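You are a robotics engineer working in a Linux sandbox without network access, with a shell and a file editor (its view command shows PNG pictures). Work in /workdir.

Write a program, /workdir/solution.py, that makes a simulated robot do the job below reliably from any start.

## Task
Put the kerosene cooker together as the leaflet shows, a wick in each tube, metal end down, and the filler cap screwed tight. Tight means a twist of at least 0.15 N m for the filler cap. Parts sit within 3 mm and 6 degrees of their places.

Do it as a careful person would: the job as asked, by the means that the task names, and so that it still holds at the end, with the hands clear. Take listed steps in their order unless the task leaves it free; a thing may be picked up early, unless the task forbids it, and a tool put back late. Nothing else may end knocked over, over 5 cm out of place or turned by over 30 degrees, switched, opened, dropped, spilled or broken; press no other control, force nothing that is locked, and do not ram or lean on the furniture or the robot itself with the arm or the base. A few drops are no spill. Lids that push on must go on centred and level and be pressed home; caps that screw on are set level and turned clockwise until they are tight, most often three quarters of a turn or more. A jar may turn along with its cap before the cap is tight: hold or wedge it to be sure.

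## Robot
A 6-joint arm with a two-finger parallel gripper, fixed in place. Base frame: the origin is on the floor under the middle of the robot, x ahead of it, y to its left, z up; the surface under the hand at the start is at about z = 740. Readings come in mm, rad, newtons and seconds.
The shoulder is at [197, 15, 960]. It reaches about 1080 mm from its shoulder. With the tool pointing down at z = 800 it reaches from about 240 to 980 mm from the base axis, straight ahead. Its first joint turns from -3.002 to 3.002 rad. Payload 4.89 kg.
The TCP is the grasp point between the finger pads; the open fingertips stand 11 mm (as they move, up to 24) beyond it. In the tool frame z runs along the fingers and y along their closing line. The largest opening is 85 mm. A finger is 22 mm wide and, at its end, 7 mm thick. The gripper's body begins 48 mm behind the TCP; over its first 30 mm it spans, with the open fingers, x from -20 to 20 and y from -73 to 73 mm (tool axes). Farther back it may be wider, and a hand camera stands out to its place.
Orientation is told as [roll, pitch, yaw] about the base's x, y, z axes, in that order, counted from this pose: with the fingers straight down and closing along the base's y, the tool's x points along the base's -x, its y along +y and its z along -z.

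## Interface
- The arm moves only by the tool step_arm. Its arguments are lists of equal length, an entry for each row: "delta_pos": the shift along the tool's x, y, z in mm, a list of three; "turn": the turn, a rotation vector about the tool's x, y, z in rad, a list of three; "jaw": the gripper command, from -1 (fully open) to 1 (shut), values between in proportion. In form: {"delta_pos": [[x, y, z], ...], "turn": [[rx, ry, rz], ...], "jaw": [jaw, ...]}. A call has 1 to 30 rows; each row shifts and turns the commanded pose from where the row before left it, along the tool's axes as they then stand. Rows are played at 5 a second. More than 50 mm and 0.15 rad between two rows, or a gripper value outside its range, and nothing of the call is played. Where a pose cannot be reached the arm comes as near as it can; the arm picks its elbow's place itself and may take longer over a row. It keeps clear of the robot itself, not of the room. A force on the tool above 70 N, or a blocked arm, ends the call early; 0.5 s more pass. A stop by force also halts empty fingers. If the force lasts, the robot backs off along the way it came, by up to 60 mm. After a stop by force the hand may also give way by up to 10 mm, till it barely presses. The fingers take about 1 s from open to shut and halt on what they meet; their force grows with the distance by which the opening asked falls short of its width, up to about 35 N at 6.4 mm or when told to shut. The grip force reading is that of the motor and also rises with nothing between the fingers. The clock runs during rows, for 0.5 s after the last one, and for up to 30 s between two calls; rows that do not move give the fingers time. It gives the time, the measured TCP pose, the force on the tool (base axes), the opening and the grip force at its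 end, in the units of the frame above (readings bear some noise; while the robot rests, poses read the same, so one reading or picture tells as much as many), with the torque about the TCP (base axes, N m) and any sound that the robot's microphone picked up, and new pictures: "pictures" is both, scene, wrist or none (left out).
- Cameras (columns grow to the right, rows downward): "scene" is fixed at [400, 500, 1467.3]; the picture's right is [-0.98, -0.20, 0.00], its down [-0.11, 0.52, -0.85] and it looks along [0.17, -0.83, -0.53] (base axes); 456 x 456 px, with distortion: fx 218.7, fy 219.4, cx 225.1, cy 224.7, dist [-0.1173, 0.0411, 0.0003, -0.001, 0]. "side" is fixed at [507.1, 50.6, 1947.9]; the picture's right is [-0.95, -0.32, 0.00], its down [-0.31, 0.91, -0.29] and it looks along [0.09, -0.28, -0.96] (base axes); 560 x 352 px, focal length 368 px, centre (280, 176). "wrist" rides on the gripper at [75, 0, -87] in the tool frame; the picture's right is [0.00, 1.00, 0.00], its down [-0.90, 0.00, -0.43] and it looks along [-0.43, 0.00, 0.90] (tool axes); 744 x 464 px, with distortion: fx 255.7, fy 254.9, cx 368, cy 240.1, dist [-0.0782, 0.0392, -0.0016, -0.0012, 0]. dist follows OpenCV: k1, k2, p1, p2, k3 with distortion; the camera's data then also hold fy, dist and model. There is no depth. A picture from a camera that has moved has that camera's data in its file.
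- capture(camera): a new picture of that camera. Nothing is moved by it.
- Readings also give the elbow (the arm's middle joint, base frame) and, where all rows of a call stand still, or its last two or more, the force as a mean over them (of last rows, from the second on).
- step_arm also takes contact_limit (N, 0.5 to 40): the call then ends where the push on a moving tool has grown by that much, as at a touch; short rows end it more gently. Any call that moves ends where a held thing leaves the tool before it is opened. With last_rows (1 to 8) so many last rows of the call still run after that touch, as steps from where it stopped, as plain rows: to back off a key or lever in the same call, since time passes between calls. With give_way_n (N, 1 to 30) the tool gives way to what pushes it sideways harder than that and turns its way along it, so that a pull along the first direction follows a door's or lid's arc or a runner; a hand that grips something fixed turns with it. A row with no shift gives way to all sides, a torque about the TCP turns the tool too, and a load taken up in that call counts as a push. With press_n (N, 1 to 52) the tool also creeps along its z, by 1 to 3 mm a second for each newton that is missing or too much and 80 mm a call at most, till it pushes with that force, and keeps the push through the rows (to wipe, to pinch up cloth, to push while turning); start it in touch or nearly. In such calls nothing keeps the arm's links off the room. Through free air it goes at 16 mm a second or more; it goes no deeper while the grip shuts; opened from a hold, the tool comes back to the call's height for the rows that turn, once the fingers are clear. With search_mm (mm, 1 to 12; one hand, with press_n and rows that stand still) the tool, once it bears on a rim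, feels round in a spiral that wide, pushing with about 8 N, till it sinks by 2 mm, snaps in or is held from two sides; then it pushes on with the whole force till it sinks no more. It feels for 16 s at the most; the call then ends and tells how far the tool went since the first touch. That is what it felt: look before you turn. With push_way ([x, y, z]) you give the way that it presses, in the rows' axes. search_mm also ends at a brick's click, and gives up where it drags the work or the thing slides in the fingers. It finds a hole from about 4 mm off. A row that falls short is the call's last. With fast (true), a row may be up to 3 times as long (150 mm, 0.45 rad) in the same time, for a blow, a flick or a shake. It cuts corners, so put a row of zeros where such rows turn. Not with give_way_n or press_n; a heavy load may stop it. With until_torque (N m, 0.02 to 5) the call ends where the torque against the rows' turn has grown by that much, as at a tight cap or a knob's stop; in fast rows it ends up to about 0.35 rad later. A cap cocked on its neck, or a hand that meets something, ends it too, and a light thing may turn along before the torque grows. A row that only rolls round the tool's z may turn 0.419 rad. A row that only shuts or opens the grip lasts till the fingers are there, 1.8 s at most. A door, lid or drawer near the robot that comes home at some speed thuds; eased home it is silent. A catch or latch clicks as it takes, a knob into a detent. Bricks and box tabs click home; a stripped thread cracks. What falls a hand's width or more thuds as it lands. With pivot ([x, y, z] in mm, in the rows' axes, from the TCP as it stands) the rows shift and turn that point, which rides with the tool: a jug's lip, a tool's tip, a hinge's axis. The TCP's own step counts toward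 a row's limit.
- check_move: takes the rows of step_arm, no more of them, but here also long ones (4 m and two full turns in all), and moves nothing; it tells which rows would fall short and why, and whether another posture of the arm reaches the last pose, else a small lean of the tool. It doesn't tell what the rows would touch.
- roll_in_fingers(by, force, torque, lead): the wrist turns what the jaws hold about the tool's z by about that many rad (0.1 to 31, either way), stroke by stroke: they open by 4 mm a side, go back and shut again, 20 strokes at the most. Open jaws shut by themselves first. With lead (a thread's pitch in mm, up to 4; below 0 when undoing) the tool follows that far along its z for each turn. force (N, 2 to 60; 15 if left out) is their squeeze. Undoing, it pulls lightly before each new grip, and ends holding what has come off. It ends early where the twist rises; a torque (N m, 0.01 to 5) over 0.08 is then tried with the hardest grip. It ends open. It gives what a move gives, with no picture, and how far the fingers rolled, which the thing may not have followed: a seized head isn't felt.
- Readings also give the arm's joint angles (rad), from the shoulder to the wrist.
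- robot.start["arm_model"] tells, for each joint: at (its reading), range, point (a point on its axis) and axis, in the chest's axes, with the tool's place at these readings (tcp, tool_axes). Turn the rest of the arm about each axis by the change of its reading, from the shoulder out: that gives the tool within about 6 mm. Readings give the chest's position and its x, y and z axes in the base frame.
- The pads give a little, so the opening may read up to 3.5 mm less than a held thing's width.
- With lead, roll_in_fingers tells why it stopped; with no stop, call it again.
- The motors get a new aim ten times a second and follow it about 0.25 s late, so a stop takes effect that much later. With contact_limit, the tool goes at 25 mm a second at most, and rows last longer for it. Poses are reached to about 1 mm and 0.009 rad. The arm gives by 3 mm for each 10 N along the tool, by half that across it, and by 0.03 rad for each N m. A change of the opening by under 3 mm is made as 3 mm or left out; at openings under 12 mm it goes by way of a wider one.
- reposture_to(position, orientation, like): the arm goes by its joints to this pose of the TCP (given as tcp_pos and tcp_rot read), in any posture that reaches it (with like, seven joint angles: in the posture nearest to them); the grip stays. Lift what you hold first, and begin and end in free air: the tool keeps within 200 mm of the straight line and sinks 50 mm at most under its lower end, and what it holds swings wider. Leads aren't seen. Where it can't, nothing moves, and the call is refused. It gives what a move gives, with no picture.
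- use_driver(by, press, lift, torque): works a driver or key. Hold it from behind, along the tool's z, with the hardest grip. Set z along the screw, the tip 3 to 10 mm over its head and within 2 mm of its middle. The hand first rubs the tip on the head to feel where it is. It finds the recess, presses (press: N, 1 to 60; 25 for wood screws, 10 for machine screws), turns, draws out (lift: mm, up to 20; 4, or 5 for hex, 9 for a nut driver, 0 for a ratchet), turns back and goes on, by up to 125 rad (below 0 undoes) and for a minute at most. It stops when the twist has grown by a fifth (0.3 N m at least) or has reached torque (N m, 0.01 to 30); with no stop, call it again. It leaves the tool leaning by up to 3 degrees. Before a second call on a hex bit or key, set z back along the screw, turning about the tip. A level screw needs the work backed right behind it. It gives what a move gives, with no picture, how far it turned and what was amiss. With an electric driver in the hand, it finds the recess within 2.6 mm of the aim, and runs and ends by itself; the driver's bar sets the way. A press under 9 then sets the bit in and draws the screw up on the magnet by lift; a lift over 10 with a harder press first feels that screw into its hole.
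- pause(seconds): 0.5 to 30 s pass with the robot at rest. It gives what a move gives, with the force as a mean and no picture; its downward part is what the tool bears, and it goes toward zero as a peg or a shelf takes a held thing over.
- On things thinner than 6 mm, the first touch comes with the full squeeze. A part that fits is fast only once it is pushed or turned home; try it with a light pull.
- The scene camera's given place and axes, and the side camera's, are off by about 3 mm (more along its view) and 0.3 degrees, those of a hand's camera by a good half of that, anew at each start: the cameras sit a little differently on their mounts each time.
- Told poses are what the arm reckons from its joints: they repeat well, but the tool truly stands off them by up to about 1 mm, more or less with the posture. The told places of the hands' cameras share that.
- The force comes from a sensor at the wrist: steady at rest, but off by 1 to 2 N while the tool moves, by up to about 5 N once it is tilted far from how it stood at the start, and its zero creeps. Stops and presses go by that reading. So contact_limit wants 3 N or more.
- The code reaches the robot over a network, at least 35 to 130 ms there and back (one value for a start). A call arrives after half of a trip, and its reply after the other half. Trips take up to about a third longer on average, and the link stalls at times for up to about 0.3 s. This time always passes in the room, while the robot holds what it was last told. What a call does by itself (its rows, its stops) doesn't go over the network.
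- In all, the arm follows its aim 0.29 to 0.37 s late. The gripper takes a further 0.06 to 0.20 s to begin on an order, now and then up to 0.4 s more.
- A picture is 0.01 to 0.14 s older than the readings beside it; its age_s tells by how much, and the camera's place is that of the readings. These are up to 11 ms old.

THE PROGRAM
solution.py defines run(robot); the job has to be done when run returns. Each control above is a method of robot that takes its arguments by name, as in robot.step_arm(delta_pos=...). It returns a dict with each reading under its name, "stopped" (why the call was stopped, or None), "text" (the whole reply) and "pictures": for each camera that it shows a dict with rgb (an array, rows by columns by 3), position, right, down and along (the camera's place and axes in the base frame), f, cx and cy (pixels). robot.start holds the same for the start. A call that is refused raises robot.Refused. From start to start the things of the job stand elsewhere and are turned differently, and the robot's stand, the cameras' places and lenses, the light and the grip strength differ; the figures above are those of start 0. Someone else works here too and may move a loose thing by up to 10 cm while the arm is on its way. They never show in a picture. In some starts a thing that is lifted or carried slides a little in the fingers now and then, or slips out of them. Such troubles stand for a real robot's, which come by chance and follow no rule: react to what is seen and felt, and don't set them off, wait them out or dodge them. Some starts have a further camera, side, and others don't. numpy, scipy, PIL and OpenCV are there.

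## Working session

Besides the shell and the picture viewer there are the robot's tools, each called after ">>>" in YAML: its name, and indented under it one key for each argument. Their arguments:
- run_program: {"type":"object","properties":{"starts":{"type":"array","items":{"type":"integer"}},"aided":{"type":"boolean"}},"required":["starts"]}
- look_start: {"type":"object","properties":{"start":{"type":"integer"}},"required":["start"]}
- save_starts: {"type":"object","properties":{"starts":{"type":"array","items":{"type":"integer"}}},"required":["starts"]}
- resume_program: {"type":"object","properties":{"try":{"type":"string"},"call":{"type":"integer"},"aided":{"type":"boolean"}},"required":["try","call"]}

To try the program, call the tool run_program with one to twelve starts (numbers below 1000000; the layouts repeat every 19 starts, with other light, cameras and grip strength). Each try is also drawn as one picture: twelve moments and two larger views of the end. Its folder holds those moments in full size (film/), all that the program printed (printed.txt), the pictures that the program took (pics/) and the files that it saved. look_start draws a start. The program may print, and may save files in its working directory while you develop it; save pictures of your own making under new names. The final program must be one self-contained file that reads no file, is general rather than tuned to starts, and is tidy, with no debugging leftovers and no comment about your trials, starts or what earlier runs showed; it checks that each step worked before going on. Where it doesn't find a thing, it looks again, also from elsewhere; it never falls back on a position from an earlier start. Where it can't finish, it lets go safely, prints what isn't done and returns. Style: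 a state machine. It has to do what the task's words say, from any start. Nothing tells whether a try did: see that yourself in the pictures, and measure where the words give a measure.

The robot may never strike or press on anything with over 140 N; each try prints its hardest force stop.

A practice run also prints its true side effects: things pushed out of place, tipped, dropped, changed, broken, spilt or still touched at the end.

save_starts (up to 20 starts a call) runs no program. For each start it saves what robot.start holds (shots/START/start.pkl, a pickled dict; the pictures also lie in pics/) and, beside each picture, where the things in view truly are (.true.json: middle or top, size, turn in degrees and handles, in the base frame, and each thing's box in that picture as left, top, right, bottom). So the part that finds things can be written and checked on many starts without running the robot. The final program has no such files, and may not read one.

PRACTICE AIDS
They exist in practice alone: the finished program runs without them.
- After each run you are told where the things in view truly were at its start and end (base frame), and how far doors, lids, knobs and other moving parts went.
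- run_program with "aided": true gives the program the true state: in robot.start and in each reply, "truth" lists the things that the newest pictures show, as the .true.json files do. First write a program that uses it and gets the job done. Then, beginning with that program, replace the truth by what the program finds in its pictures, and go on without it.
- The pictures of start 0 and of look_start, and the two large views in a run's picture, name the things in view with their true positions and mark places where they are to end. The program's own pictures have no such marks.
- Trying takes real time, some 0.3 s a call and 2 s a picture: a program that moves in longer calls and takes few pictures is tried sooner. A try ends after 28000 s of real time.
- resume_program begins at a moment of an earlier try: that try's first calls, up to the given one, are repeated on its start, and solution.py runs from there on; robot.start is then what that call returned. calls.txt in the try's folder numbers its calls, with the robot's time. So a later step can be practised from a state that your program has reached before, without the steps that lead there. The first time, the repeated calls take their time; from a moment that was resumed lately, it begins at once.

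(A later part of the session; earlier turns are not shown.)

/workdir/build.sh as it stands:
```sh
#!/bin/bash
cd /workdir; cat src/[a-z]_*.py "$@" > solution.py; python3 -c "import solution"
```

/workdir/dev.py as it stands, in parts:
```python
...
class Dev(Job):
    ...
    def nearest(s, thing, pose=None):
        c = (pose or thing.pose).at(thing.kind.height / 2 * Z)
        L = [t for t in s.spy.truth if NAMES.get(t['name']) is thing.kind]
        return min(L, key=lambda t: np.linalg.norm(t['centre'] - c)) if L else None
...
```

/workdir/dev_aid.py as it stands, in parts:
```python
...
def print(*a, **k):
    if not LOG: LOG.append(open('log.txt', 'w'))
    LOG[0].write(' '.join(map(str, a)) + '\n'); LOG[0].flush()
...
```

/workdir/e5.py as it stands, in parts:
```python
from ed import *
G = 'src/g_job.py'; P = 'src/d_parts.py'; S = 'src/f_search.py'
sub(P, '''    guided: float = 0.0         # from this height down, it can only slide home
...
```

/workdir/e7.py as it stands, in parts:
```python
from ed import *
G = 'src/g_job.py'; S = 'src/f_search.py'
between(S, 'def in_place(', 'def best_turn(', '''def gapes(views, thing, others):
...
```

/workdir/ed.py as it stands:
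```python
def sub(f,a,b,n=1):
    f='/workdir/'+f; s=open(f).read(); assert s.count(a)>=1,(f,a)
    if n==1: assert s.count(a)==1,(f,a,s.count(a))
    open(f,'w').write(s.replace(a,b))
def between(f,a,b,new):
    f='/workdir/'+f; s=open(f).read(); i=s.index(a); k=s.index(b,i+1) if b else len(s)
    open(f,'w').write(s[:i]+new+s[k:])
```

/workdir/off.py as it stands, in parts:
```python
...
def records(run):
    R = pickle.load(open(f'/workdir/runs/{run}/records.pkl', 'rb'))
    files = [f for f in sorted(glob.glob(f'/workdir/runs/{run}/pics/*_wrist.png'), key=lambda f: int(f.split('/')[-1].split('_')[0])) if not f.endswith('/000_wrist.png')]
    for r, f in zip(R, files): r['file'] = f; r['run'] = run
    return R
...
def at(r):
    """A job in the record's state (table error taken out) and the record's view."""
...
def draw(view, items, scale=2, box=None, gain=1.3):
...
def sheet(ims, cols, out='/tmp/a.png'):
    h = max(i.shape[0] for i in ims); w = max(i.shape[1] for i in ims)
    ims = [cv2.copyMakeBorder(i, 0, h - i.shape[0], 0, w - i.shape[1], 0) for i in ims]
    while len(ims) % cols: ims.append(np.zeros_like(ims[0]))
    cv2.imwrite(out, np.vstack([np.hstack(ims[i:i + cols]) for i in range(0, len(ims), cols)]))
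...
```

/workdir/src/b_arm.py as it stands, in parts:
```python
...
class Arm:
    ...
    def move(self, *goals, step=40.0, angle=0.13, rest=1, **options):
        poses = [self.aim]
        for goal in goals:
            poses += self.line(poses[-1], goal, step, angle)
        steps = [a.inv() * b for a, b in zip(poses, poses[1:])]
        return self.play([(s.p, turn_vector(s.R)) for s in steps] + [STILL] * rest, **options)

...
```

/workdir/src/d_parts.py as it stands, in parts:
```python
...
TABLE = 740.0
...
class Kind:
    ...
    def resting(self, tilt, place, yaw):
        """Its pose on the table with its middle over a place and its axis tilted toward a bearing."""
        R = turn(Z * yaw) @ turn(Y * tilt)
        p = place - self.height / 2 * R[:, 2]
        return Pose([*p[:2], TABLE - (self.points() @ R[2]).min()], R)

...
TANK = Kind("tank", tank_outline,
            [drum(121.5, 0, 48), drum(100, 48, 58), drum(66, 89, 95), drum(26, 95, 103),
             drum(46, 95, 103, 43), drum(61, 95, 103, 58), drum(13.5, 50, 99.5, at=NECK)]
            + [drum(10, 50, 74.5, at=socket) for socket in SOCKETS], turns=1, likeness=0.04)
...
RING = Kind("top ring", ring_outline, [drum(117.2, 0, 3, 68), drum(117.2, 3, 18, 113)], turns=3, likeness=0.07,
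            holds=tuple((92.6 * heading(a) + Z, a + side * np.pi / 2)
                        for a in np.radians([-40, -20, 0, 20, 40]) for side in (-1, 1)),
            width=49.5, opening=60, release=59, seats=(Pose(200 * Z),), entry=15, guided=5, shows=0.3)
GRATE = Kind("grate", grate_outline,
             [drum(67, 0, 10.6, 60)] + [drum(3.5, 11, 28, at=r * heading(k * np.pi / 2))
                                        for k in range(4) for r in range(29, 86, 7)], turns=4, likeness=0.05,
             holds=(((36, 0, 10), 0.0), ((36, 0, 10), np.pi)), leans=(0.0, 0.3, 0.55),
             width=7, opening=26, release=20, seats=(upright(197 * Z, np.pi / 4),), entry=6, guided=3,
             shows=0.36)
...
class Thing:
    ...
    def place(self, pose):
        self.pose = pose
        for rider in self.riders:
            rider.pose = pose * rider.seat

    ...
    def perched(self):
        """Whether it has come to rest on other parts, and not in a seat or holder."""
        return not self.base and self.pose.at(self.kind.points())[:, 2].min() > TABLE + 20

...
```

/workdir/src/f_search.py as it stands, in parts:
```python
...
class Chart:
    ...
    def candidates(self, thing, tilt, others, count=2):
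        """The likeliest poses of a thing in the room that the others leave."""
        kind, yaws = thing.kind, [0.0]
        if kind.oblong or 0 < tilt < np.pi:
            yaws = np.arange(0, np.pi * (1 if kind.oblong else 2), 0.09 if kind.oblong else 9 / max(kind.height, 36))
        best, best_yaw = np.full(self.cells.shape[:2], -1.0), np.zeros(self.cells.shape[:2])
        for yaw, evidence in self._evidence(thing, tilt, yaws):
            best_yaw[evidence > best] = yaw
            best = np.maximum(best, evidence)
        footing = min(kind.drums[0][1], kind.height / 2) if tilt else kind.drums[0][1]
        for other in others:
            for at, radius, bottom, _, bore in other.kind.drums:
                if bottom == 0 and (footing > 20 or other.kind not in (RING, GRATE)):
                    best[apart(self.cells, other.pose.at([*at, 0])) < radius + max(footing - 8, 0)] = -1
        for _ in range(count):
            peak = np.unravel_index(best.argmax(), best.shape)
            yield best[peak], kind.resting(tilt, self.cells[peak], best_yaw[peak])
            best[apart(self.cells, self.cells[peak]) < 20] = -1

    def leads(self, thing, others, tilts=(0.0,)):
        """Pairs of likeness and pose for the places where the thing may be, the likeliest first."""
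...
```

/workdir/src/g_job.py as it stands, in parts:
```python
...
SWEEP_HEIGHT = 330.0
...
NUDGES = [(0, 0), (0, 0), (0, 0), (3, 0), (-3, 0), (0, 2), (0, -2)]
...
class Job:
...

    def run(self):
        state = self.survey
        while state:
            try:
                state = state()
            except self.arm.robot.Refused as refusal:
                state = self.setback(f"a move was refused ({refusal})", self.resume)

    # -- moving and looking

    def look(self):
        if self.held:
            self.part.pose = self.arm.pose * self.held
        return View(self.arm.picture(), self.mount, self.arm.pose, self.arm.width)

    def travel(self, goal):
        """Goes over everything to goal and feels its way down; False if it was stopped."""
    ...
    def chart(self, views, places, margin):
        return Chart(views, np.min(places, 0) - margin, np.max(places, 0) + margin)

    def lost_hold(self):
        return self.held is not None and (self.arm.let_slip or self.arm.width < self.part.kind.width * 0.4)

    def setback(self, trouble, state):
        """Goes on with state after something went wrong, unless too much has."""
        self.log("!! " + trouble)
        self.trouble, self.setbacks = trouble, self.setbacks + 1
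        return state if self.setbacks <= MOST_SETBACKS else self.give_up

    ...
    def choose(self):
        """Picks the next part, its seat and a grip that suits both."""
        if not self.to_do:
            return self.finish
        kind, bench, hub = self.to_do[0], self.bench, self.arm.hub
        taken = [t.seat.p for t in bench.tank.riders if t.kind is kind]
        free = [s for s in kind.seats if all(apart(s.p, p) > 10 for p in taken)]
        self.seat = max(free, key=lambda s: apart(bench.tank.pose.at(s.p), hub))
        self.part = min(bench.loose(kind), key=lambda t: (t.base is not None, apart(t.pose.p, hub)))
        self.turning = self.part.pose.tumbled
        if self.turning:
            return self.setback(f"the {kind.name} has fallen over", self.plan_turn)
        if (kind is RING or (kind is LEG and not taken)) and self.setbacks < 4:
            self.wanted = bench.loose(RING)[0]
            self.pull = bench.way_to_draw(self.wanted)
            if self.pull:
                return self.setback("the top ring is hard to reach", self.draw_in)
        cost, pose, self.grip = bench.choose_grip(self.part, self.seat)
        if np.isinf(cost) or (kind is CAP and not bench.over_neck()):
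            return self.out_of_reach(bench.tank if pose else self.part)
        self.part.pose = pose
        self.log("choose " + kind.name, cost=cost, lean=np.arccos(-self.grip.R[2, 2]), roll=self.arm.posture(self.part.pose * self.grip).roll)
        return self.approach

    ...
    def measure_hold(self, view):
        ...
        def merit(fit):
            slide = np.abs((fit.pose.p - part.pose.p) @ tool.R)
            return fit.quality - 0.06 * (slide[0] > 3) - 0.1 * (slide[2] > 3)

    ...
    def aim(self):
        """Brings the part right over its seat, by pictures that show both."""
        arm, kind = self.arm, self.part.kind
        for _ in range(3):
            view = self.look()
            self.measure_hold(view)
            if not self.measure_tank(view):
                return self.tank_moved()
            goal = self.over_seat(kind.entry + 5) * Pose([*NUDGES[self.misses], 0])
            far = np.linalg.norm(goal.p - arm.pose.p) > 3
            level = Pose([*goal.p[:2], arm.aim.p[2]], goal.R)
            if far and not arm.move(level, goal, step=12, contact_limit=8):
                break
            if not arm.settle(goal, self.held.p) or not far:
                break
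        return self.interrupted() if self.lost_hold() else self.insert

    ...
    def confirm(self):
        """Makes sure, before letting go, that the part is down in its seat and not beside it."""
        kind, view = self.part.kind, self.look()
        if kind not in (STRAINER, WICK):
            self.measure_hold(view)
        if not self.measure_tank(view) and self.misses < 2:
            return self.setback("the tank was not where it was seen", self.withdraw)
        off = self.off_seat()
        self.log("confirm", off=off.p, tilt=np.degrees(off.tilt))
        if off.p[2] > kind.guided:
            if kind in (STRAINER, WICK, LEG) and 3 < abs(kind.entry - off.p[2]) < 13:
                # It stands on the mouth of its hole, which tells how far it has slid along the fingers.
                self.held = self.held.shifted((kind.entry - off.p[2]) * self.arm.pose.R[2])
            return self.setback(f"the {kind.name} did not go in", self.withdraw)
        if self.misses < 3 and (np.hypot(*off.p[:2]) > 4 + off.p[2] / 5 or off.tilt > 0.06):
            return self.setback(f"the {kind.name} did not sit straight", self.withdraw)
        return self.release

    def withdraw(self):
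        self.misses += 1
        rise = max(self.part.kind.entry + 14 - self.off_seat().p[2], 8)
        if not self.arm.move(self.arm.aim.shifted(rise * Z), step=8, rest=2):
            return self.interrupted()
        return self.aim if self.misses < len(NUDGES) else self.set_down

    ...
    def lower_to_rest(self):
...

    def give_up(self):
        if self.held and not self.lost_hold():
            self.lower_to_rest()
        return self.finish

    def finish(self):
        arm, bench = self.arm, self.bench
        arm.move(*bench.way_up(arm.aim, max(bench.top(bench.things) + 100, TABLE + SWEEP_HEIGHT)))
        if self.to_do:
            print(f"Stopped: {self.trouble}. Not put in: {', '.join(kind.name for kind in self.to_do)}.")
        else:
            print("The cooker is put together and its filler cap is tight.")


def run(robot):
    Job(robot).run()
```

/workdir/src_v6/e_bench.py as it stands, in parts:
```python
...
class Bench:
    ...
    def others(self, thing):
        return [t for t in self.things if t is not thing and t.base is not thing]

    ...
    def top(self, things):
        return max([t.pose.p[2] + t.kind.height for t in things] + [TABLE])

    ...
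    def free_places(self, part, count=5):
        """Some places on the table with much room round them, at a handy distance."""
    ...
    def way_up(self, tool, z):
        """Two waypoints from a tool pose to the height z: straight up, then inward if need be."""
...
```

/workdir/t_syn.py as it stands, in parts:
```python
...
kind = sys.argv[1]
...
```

```bash
cd /workdir && for k in strainer "filler cap" wick "inner sleeve" "outer sleeve" "heat shield" "top ring" grate; do echo "== $k"; python3 t_syn.py "$k" | cut -c1-130; done
```

```text
== strainer
22
(0, 0) bad z>3: 0  bad xy>2.5: 0 med [ 0.3 -0.3 -0.5  0.6  0.4] sd [0.5 0.5 0.4 0.1 0.2]
(6, 0) bad z>3: 0  bad xy>2.5: 0 med [ 0.3 -0.3 -0.5  0.6  0.4] sd [0.5 0.5 0.4 0.1 0.2]
(-6, 0) bad z>3: 0  bad xy>2.5: 0 med [ 0.3 -0.3 -0.5  0.6  0.4] sd [0.5 0.5 0.4 0.1 0.2]
(10, 0) bad z>3: 0  bad xy>2.5: 0 med [ 0.3 -0.3 -0.5  0.6  0.4] sd [0.5 0.5 0.4 0.1 0.3]
(0, 5) bad z>3: 12  bad xy>2.5: 12 med [-2.6 -0.3  3.5  0.6  0.3] sd [1.6 0.5 2.1 0.1 0.3]
(0, 10) bad z>3: 0  bad xy>2.5: 0 med [-0.3 -0.3  0.6  0.6  0.4] sd [1.1 0.5 1.2 0.1 0.2]
(0, 15) bad z>3: 0  bad xy>2.5: 1 med [-1.2 -0.2  0.9  0.7  0.4] sd [1.2 0.5 1.4 0.1 0.2]
(0, -6) bad z>3: 1  bad xy>2.5: 1 med [-0.3 -0.3  0.4  0.6  0.3] sd [1.5 0.5 1.9 0.1 0.2]
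(0, -10) bad z>3: 0  bad xy>2.5: 0 med [-0.3 -0.3  0.4  0.6  0.3] sd [1.  0.5 1.  0.1 0.2]
slid 021_start107 56 lean 0.01 [ 2.3 -2.9 -0.9] -> [ 0.5 -0.9 -0.8  0.7  0.5]
slid 014_start37 40 lean 0.00 [-1.5 -0.3 -4.1] -> [ 1.8  0.2 -3.9  0.7  0.6]
== filler cap
5
(0, 0) bad z>3: 0  bad xy>2.5: 0 med [ 0.2  0.1 -0.9  0.4  0.8] sd [0.2 0.1 0.5 0.1 0.3]
(6, 0) bad z>3: 0  bad xy>2.5: 0 med [ 0.2  0.1 -0.9  0.4  0.8] sd [0.2 0.1 0.5 0.1 0.2]
(-6, 0) bad z>3: 0  bad xy>2.5: 0 med [ 0.2  0.1 -0.9  0.4  0.8] sd [0.2 0.1 0.5 0.1 0.2]
(10, 0) bad z>3: 0  bad xy>2.5: 0 med [ 0.2  0.1 -0.9  0.4  0.8] sd [0.2 0.1 0.5 0.1 0.2]
(0, 5) bad z>3: 2  bad xy>2.5: 1 med [ 0.2  0.1 -0.9  0.4  0.7] sd [2.5 0.2 3.  0.1 0.2]
(0, 10) bad z>3: 0  bad xy>2.5: 0 med [ 1.2  0.1 -2.6  0.4  0.8] sd [0.9 0.2 1.4 0.1 0.1]
(0, 15) bad z>3: 0  bad xy>2.5: 0 med [ 0.6  0.1 -1.8  0.4  0.8] sd [0.8 0.1 1.3 0.1 0.1]
(0, -6) bad z>3: 1  bad xy>2.5: 0 med [ 0.6  0.2 -1.3  0.4  0.6] sd [0.6 0.3 2.8 0.1 0.2]
(0, -10) bad z>3: 0  bad xy>2.5: 0 med [ 0.6  0.1 -1.8  0.4  0.8] sd [0.8 0.1 1.3 0.1 0.1]
slid 014_start37 72 lean 0.01 [-0.4 -0.4  3.6] -> [ 0.7  0.  -1.9  0.4  0.8]
== wick
71
(0, 0) bad z>3: 0  bad xy>2.5: 0 med [-0.  -0.3 -0.5  0.8  0.7] sd [0.5 0.5 0.4 0.1 0.4]
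(6, 0) bad z>3: 0  bad xy>2.5: 7 med [-0.1 -0.1 -0.5  0.8  0.6] sd [1.5 0.5 0.4 0.1 0.3]
(-6, 0) bad z>3: 0  bad xy>2.5: 13 med [-0.2 -0.2 -0.6  0.8  0.6] sd [1.9 0.5 0.4 0.1 0.3]
(10, 0) bad z>3: 0  bad xy>2.5: 1 med [-0.1 -0.2 -0.5  0.8  0.6] sd [1.3 0.5 0.4 0.1 0.4]
(0, 5) bad z>3: 71  bad xy>2.5: 49 med [-2.6 -0.3  4.3  0.8  0.7] sd [0.5 0.5 0.3 0.1 0.5]
(0, 10) bad z>3: 71  bad xy>2.5: 70 med [-5.  -0.2  9.2  0.7  1. ] sd [1.7 0.5 0.3 0.1 0.5]
(0, 15) bad z>3: 71  bad xy>2.5: 58 med [-6.8 -0.1 14.3  0.6  0.7] sd [3.3 0.5 0.3 0.1 0.6]
(0, -6) bad z>3: 71  bad xy>2.5: 39 med [-0.9 -0.2 -6.6  0.7  0.5] sd [2.7 0.5 0.4 0.1 0.4]
(0, -10) bad z>3: 71  bad xy>2.5: 12 med [ -0.5  -0.2 -10.7   0.7   0.6] sd [2.1 0.5 0.3 0.1 0.3]
slid 021_start102 127 lean 0.01 [ 3.7  1.2 -0.4] -> [ 0.7 -0.5 -0.2  0.8  0.5]
== inner sleeve
24
(0, 0) bad z>3: 0  bad xy>2.5: 0 med [-0.  -0.3 -0.4  0.9  0.4] sd [0.4 0.4 0.3 0.1 0.2]
(6, 0) bad z>3: 0  bad xy>2.5: 0 med [-0.1 -0.3 -0.4  0.9  0.4] sd [0.4 0.4 0.3 0.1 0.2]
(-6, 0) bad z>3: 0  bad xy>2.5: 0 med [-0.1 -0.3 -0.4  0.9  0.4] sd [0.4 0.4 0.3 0.1 0.2]
(10, 0) bad z>3: 0  bad xy>2.5: 0 med [-0.1 -0.3 -0.4  0.9  0.4] sd [0.4 0.4 0.3 0.1 0.2]
(0, 5) bad z>3: 0  bad xy>2.5: 0 med [ 0.1 -0.4 -0.4  0.9  0.4] sd [0.7 0.4 0.5 0.1 0.3]
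(0, 10) bad z>3: 0  bad xy>2.5: 0 med [ 0.1 -0.4 -0.4  0.9  0.4] sd [0.7 0.4 0.6 0.1 0.3]
(0, 15) bad z>3: 0  bad xy>2.5: 0 med [ 0.1 -0.4 -0.4  0.9  0.4] sd [0.7 0.4 0.5 0.1 0.3]
(0, -6) bad z>3: 0  bad xy>2.5: 0 med [ 0.1 -0.4 -0.4  0.9  0.4] sd [0.7 0.4 0.5 0.1 0.3]
(0, -10) bad z>3: 0  bad xy>2.5: 0 med [ 0.1 -0.4 -0.4  0.9  0.4] sd [0.7 0.4 0.5 0.1 0.3]
== outer sleeve
23
(0, 0) bad z>3: 0  bad xy>2.5: 0 med [-0.1 -0.3  0.1  0.8  0.3] sd [0.3 0.5 0.4 0.  0.2]
(6, 0) bad z>3: 0  bad xy>2.5: 0 med [-0.1 -0.2  0.   0.8  0.3] sd [0.3 0.5 0.3 0.  0.2]
(-6, 0) bad z>3: 0  bad xy>2.5: 0 med [-0.1 -0.2  0.1  0.8  0.3] sd [0.3 0.5 0.3 0.  0.2]
(10, 0) bad z>3: 0  bad xy>2.5: 0 med [-0.1 -0.2  0.   0.8  0.3] sd [0.3 0.5 0.3 0.  0.2]
(0, 5) bad z>3: 0  bad xy>2.5: 0 med [ 0.1 -0.2  0.2  0.8  0.3] sd [0.5 0.6 0.9 0.1 0.2]
(0, 10) bad z>3: 1  bad xy>2.5: 0 med [ 0.1 -0.2  0.1  0.8  0.3] sd [0.5 0.5 0.9 0.1 0.2]
(0, 15) bad z>3: 1  bad xy>2.5: 0 med [ 0.1 -0.2  0.3  0.8  0.4] sd [0.7 0.5 1.1 0.1 0.2]
(0, -6) bad z>3: 2  bad xy>2.5: 1 med [ 0.1 -0.2  0.   0.8  0.3] sd [0.9 0.7 1.4 0.1 0.2]
(0, -10) bad z>3: 1  bad xy>2.5: 1 med [ 0.1 -0.2 -0.   0.8  0.3] sd [0.8 0.6 1.2 0.1 0.2]
slid 021_start102 247 lean 0.01 [-0.4  3.4 -0.9] -> [-0.4  0.3 -0.4  0.9  0.3]
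== heat shield
20
(0, 0) bad z>3: 0  bad xy>2.5: 0 med [-0.  -0.2  0.2  0.9  0.6] sd [0.5 0.5 0.5 0.  0.2]
(6, 0) bad z>3: 0  bad xy>2.5: 0 med [-0.  -0.1  0.2  0.9  0.6] sd [0.5 0.5 0.4 0.  0.2]
(-6, 0) bad z>3: 0  bad xy>2.5: 0 med [-0.  -0.1  0.2  0.9  0.6] sd [0.5 0.5 0.4 0.  0.2]
(10, 0) bad z>3: 0  bad xy>2.5: 0 med [-0.  -0.1  0.2  0.9  0.6] sd [0.5 0.5 0.4 0.  0.2]
(0, 5) bad z>3: 0  bad xy>2.5: 0 med [-0.  -0.3  0.2  0.9  0.6] sd [0.5 0.5 0.4 0.  0.2]
(0, 10) bad z>3: 0  bad xy>2.5: 0 med [-0.  -0.2  0.2  0.9  0.6] sd [0.5 0.5 0.4 0.  0.2]
(0, 15) bad z>3: 0  bad xy>2.5: 0 med [-0.  -0.2  0.2  0.9  0.6] sd [0.5 0.5 0.4 0.  0.2]
(0, -6) bad z>3: 0  bad xy>2.5: 0 med [-0.  -0.2  0.2  0.9  0.6] sd [0.5 0.5 0.5 0.  0.2]
(0, -10) bad z>3: 0  bad xy>2.5: 0 med [-0.  -0.1  0.1  0.9  0.6] sd [0.5 0.5 0.4 0.  0.2]
slid 027_start154 275 lean 0.01 [-0.  -1.   5.1] -> [ 0.1 -0.6  0.9  0.9  0.9]
slid 027_start155 234 lean 0.01 [-1.6 -1.   7.7] -> [-0.9 -0.7  0.1  0.9  0.8]
slid 021_start103 258 lean 0.01 [1.4 3.  5.1] -> [-0.1  0.   0.1  0.8  0.4]
slid 014_start19 243 lean 0.01 [1.1 0.5 6.7] -> [ 0.5 -0.3 -0.3  0.9  1. ]
== top ring
23
(0, 0) bad z>3: 1  bad xy>2.5: 0 med [ 0.7 -0.3 -0.2  0.6  0.8] sd [0.7 1.1 1.2 0.1 0.4]
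(6, 0) bad z>3: 0  bad xy>2.5: 1 med [ 0.7 -0.4 -0.3  0.6  0.8] sd [1.6 1.1 0.8 0.1 0.3]
(-6, 0) bad z>3: 0  bad xy>2.5: 0 med [ 0.7 -0.4 -0.2  0.6  0.8] sd [0.7 1.1 0.8 0.1 0.3]
(10, 0) bad z>3: 0  bad xy>2.5: 0 med [ 0.7 -0.4 -0.2  0.6  0.7] sd [0.7 1.1 0.8 0.1 0.3]
(0, 5) bad z>3: 3  bad xy>2.5: 0 med [ 0.2 -0.5  1.1  0.6  0.8] sd [0.7 1.3 1.7 0.1 0.7]
(0, 10) bad z>3: 1  bad xy>2.5: 0 med [ 0.2 -0.4  1.8  0.6  0.5] sd [0.8 1.1 1.3 0.1 0.2]
(0, 15) bad z>3: 1  bad xy>2.5: 0 med [ 0.2 -0.5  1.7  0.6  0.6] sd [0.8 1.1 1.2 0.1 0.5]
(0, -6) bad z>3: 1  bad xy>2.5: 0 med [ 0.2 -0.4  1.8  0.6  0.5] sd [0.8 1.1 1.3 0.1 0.2]
(0, -10) bad z>3: 1  bad xy>2.5: 0 med [ 0.2 -0.4  1.7  0.6  0.6] sd [0.7 1.1 1.4 0.1 0.2]
slid 027_start156 368 lean 0.01 [ 3.   2.8 -0.6] -> [ 2.4  1.5 -1.   0.7  0.5]
false 021_start104 332 lean 0.01 [-0.5  1.2 -0.6] -> [-0.5  1.1  2.7  0.7  0.4]
false 014_start35 383 lean 0.00 [ 0.4 -0.7  0.6] -> [1.  0.2 3.5 0.6 0.4]
false 014_start35 408 lean 0.02 [-0.1  1.5  0.4] -> [-0.1  1.9  1.8  0.8  0.8]
== grate
21
(0, 0) bad z>3: 0  bad xy>2.5: 0 med [ 0.3 -0.5 -0.3  0.7  0.4] sd [0.4 0.8 0.6 0.1 0.4]
(6, 0) bad z>3: 0  bad xy>2.5: 0 med [ 0.3 -0.5 -0.3  0.7  0.4] sd [0.4 0.8 0.6 0.1 0.4]
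(-6, 0) bad z>3: 0  bad xy>2.5: 0 med [ 0.3 -0.5 -0.3  0.7  0.4] sd [0.4 0.8 0.6 0.1 0.4]
(10, 0) bad z>3: 0  bad xy>2.5: 0 med [ 0.3 -0.5 -0.3  0.7  0.4] sd [0.4 0.8 0.6 0.1 0.4]
(0, 5) bad z>3: 0  bad xy>2.5: 0 med [ 0.4 -0.5 -0.2  0.7  0.4] sd [0.4 0.8 0.6 0.1 0.4]
(0, 10) bad z>3: 1  bad xy>2.5: 0 med [ 0.4 -0.4 -0.2  0.7  0.4] sd [0.4 0.8 2.1 0.1 0.4]
(0, 15) bad z>3: 0  bad xy>2.5: 0 med [ 0.4 -0.5 -0.2  0.7  0.4] sd [0.4 0.8 0.6 0.1 0.4]
(0, -6) bad z>3: 0  bad xy>2.5: 0 med [ 0.3 -0.5 -0.2  0.7  0.5] sd [0.4 0.8 0.6 0.1 0.4]
(0, -10) bad z>3: 0  bad xy>2.5: 0 med [ 0.4 -0.5 -0.2  0.7  0.4] sd [0.4 0.8 0.6 0.1 0.4]
slid 021_start107 361 lean 0.01 [ 3.1 -2.3 -0.4] -> [ 1.4 -1.4  0.   0.7  0.2]
slid 014_start27 388 lean 0.00 [ 3.3 -1.1 -0.9] -> [ 0.8 -0.7 -0.7  0.7  0.2]
false 014_start35 429 lean 0.01 [1.  0.3 3. ] -> [0.3 1.2 2.3 0.4 1.2]/workdir/t_syn.py:17: RuntimeWarning: invalid value encountered in arccos
  return r['run'], r['n'], slid, (e0 - o) @ R, np.array(out), np.arccos(-R[2, 2])
```

```bash
cd /workdir && sed -n '265,280p' runs/027_start155/log.txt | cut -c1-200; sed -i 's/(part.kind not in NOZ)//' src/g_job.py; sed -e 's/fit.quality - 0.06 \* (slide\[0\] > 3)/fit.quality - 0.01 * (slide[0] > 3)/' -i solution.py; python3 t_syn.py wick | head -5
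```

```text
 353  737.7 !! the leg did not go in p [ 707.4 -137.6  940.9] F [ 2.9  1.5 -2.6] w 13.9 g 29.8
 356  753.1 !! the hand met something p [846.7 195.  909.6] F [0.5 0.7 1.2] w 13.5 g 30.3
 362  767.6 found leads likeness [0. 0.] tilts [0. 0.]
 378  802.9 found leads likeness [0.1 0. ] tilts [0. 0.]
 378  802.9 found tank at [ 680.9 -217.7  740. ]
 378  802.9 carry cost 6.41 roll -0.96
 381  821.4 in hand q 0.49 n 122 sx 0.3 d [ 0.3 -5.1 -0.1] r [ 2.   0.4 -1.3] | true-fit [  9.6   4.9 -21.7] tilt 6 (2.2) z [941.0, 1099.0]
 381  821.4 tank q 0.64 n 984 sx 0.1 d [-0.8 -0.2 -0. ] r [ 0.  -0.   0.2] | true-fit [-1.2 -0.1 -0.5] tilt 0 (0.0) z [740.0, 843.0]
71
(0, 0) bad z>3: 0  bad xy>2.5: 2 med [-0.1 -0.3 -0.5  0.8  0.7] sd [0.8 0.5 0.4 0.1 0.4]
(6, 0) bad z>3: 0  bad xy>2.5: 7 med [-0.1 -0.1 -0.5  0.8  0.6] sd [1.5 0.5 0.4 0.1 0.3]
(-6, 0) bad z>3: 0  bad xy>2.5: 9 med [-0.2 -0.1 -0.6  0.8  0.6] sd [1.7 0.5 0.4 0.1 0.3]
(10, 0) bad z>3: 0  bad xy>2.5: 1 med [-0.1 -0.2 -0.5  0.8  0.6] sd [1.3 0.5 0.4 0.1 0.4]/workdir/t_syn.py:17: RuntimeWarning: invalid value encountered in arccos
  return r['run'], r['n'], slid, (e0 - o) @ R, np.array(out), np.arccos(-R[2, 2])
```

```bash
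cd /workdir && ./build.sh dev.py && cat > t_tk.py <<'EOF'
from off import *
np.set_printoptions(precision=3)
R = records('027_start155')
rs = [r for r in R if 356 < r['n'] <= 362]
print([r['n'] for r in rs])
V = [at(r)[1] for r in rs]; j = at(rs[-1])[0]; tank = j.bench.tank
print(tank.pose.p, j.nearest(tank)['centre'])
ch = j.chart(V, [tank.middle], 200 + TANK.radius)
oth = j.bench.others(tank)
print([(e, p.p) for e, p in ch.candidates(tank, 0.0, oth)])
print([(l, p.p, p.yaw) for l, p in ch.leads(tank, oth)], tank.pose.yaw)
sheet([draw(v, [(tank, tank.pose, oth)], 1) for v in V], 2)
EOF
python3 t_tk.py
```

```text
[358, 360, 362]
[ 680.124 -216.633  740.   ] [679.0, -218.0, 791.0]
[(np.float64(0.041321415454149246), array([ 906.624, -332.133,  740.   ])), (np.float64(0.040251173079013824), array([ 980.624, -282.133,  740.   ]))]
[(np.float64(0.006009712592769164), array([ 905.541, -334.537,  740.   ]), np.float64(-0.29495934856260364)), (np.float64(0.00596007200357796), array([ 979.69 , -283.513,  740.   ]), np.float64(0.556426584430189))] 2.333995266538589
```

View /tmp/a.png

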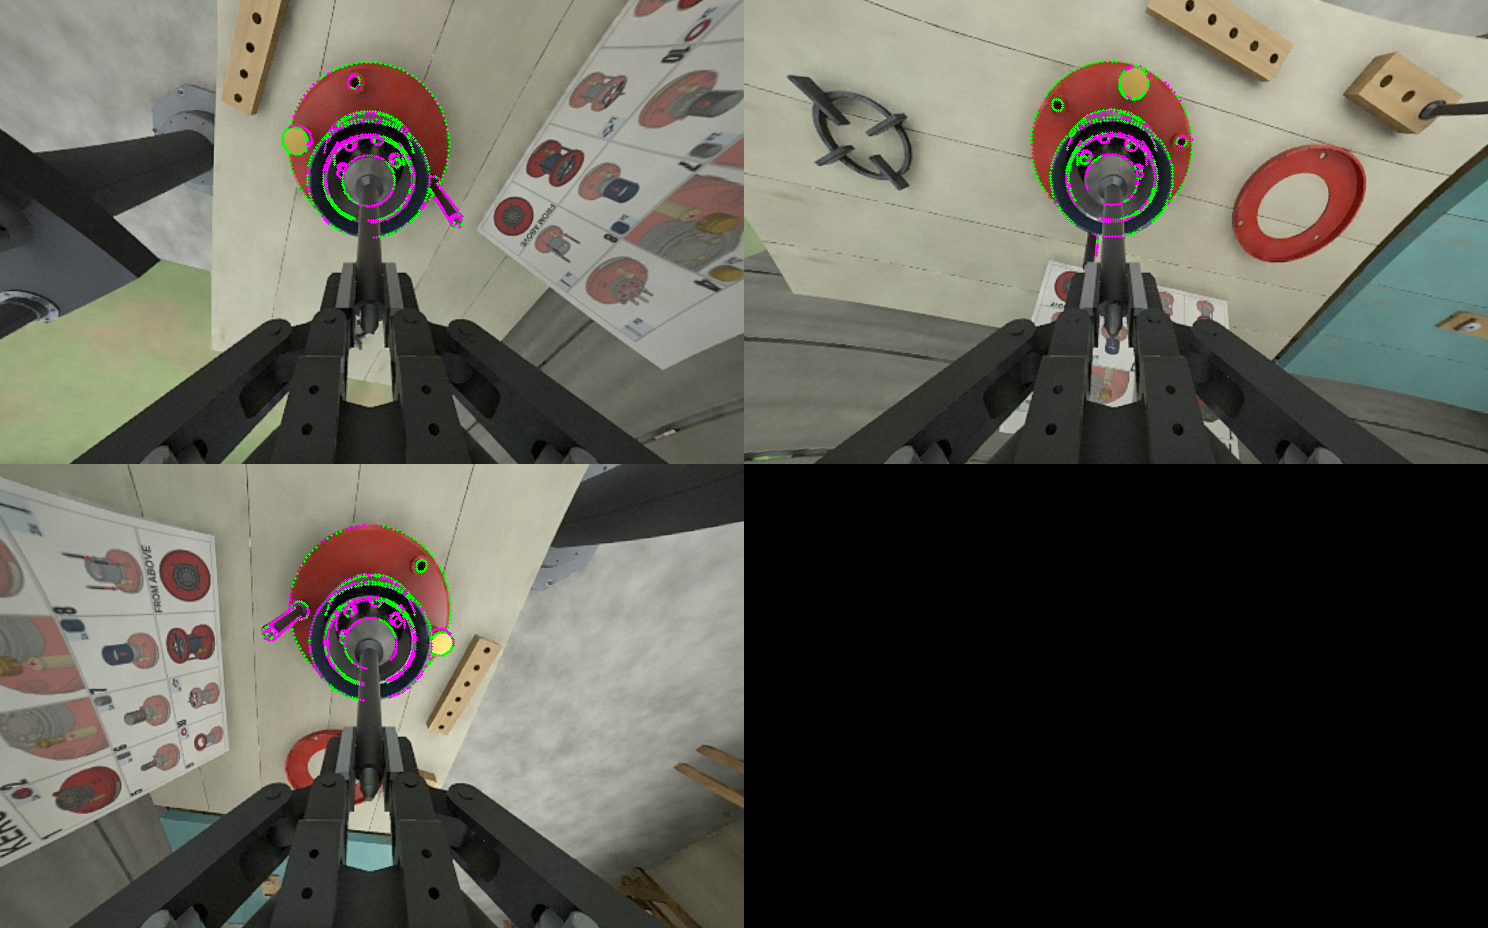

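```bash
cd /workdir && python3 - <<'EOF'
from ed import *
sub('src/f_search.py', '''        for other in others:
            for at, radius, bottom, _, bore in other.kind.drums:
                if bottom == 0 and (footing > 20 or other.kind not in (RING, GRATE)):
''', '''        for other in others:
            for at, radius, bottom, _, _ in other.kind.drums:
                if bottom == 0 and not other.perched and (footing > 20 or other.kind not in (RING, GRATE)):
''')
sub('src/d_parts.py', '''"""Whether it has come to rest on other parts, and not in a seat or holder."""''', '''"""Whether it is up off the table, on other parts or in the hand, and not in a seat or holder."""''')
between('src/g_job.py', '    def run(self):', '    # -- moving and looking', '''    def run(self):
        state, last_resorts = self.survey, {self.give_up: self.retreat, self.retreat: self.report}
        while state:
            try:
                state = state()
            except Exception as error:
                state = last_resorts.get(state) or self.setback(f"a step failed ({error!r})", self.resume)

''')
sub('src/g_job.py', '''            return self.finish
        kind, bench''', '''            return self.retreat
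        kind, bench''')
between('src/g_job.py', '    def give_up(self):', 'def run(robot):', '''    def give_up(self):
        """Puts down what the hand holds: where it came from, or else on a free place."""
        if self.held and not self.lost_hold():
            self.lower_to_rest()
        if self.held and not self.lost_hold():
            self.rest = self.part.kind.resting(self.rest.tilt, next(self.bench.free_places(self.part)), self.rest.yaw)
            self.lower_to_rest()
        return self.retreat

    def retreat(self):
        arm, bench = self.arm, self.bench
        arm.move(*bench.way_up(arm.aim, max(bench.top(bench.things) + 100, TABLE + SWEEP_HEIGHT)))
        return self.report

    def report(self):
        if self.to_do:
            print(f"Stopped: {self.trouble}. Not put in: {', '.join(kind.name for kind in self.to_do)}.")
        else:
            print("The cooker is put together and its filler cap is tight.")


''')
sub('src/g_job.py', "NUDGES[self.misses], 0]", "NUDGES[self.misses % len(NUDGES)], 0]")
sub('src/g_job.py', "return self.aim if self.misses < len(NUDGES) else self.set_down", "return self.aim if self.misses % len(NUDGES) else self.set_down")
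sub('src/g_job.py', "3 < abs(kind.entry - off.p[2]) < 13", "3 < abs(kind.entry - off.p[2]) < 22")
EOF
./build.sh dev.py && python3 t_tk.py; grep -n "finish" src/*.py dev*.py
```

```text
[358, 360, 362]
[ 680.124 -216.633  740.   ] [679.0, -218.0, 791.0]
[(np.float64(0.2924114763736725), array([ 680.624, -218.133,  740.   ])), (np.float64(0.137920543551445), array([ 700.624, -214.133,  740.   ]))]
[(np.float64(0.20139927150026418), array([ 680.596, -217.873,  740.   ]), np.float64(2.3227786982797345)), (np.float64(0.022968298636583263), array([ 702.527, -215.8  ,  740.   ]), np.float64(-0.4839653354142548))] 2.333995266538589
dev_aid.py:96:    def finish(s):
dev_aid.py:105:    finally: j.finish()
dev_aid_v1.py:96:    def finish(s):
dev_aid_v1.py:105:    finally: j.finish()
dev_drop.py:15:        if s.part is None or s.part.base or not s.to_do: return s.finish
dev_ring.py:34:    finally: j.finish()
```

```bash
cd /workdir && sed -i 's/return s.finish/return s.retreat/' dev_drop.py && ./build.sh dev.py && rm -rf src_v7 && cp -r src src_v7 && cat lg.sh
```

```text
#!/bin/bash
# lg.sh RUN : setbacks and stops of each start of a run
cd /workdir; for d in runs/$1_*; do echo "== $d $(tail -1 $d/log.txt | cut -c1-12) $(tail -1 $d/printed.txt | cut -c1-110)"; grep -E '!!|! call|! sound' $d/log.txt | sed -E 's/ p \[.*//; s/; the commanded.*//' | cut -c1-120 | head -${2:-8}; done
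```

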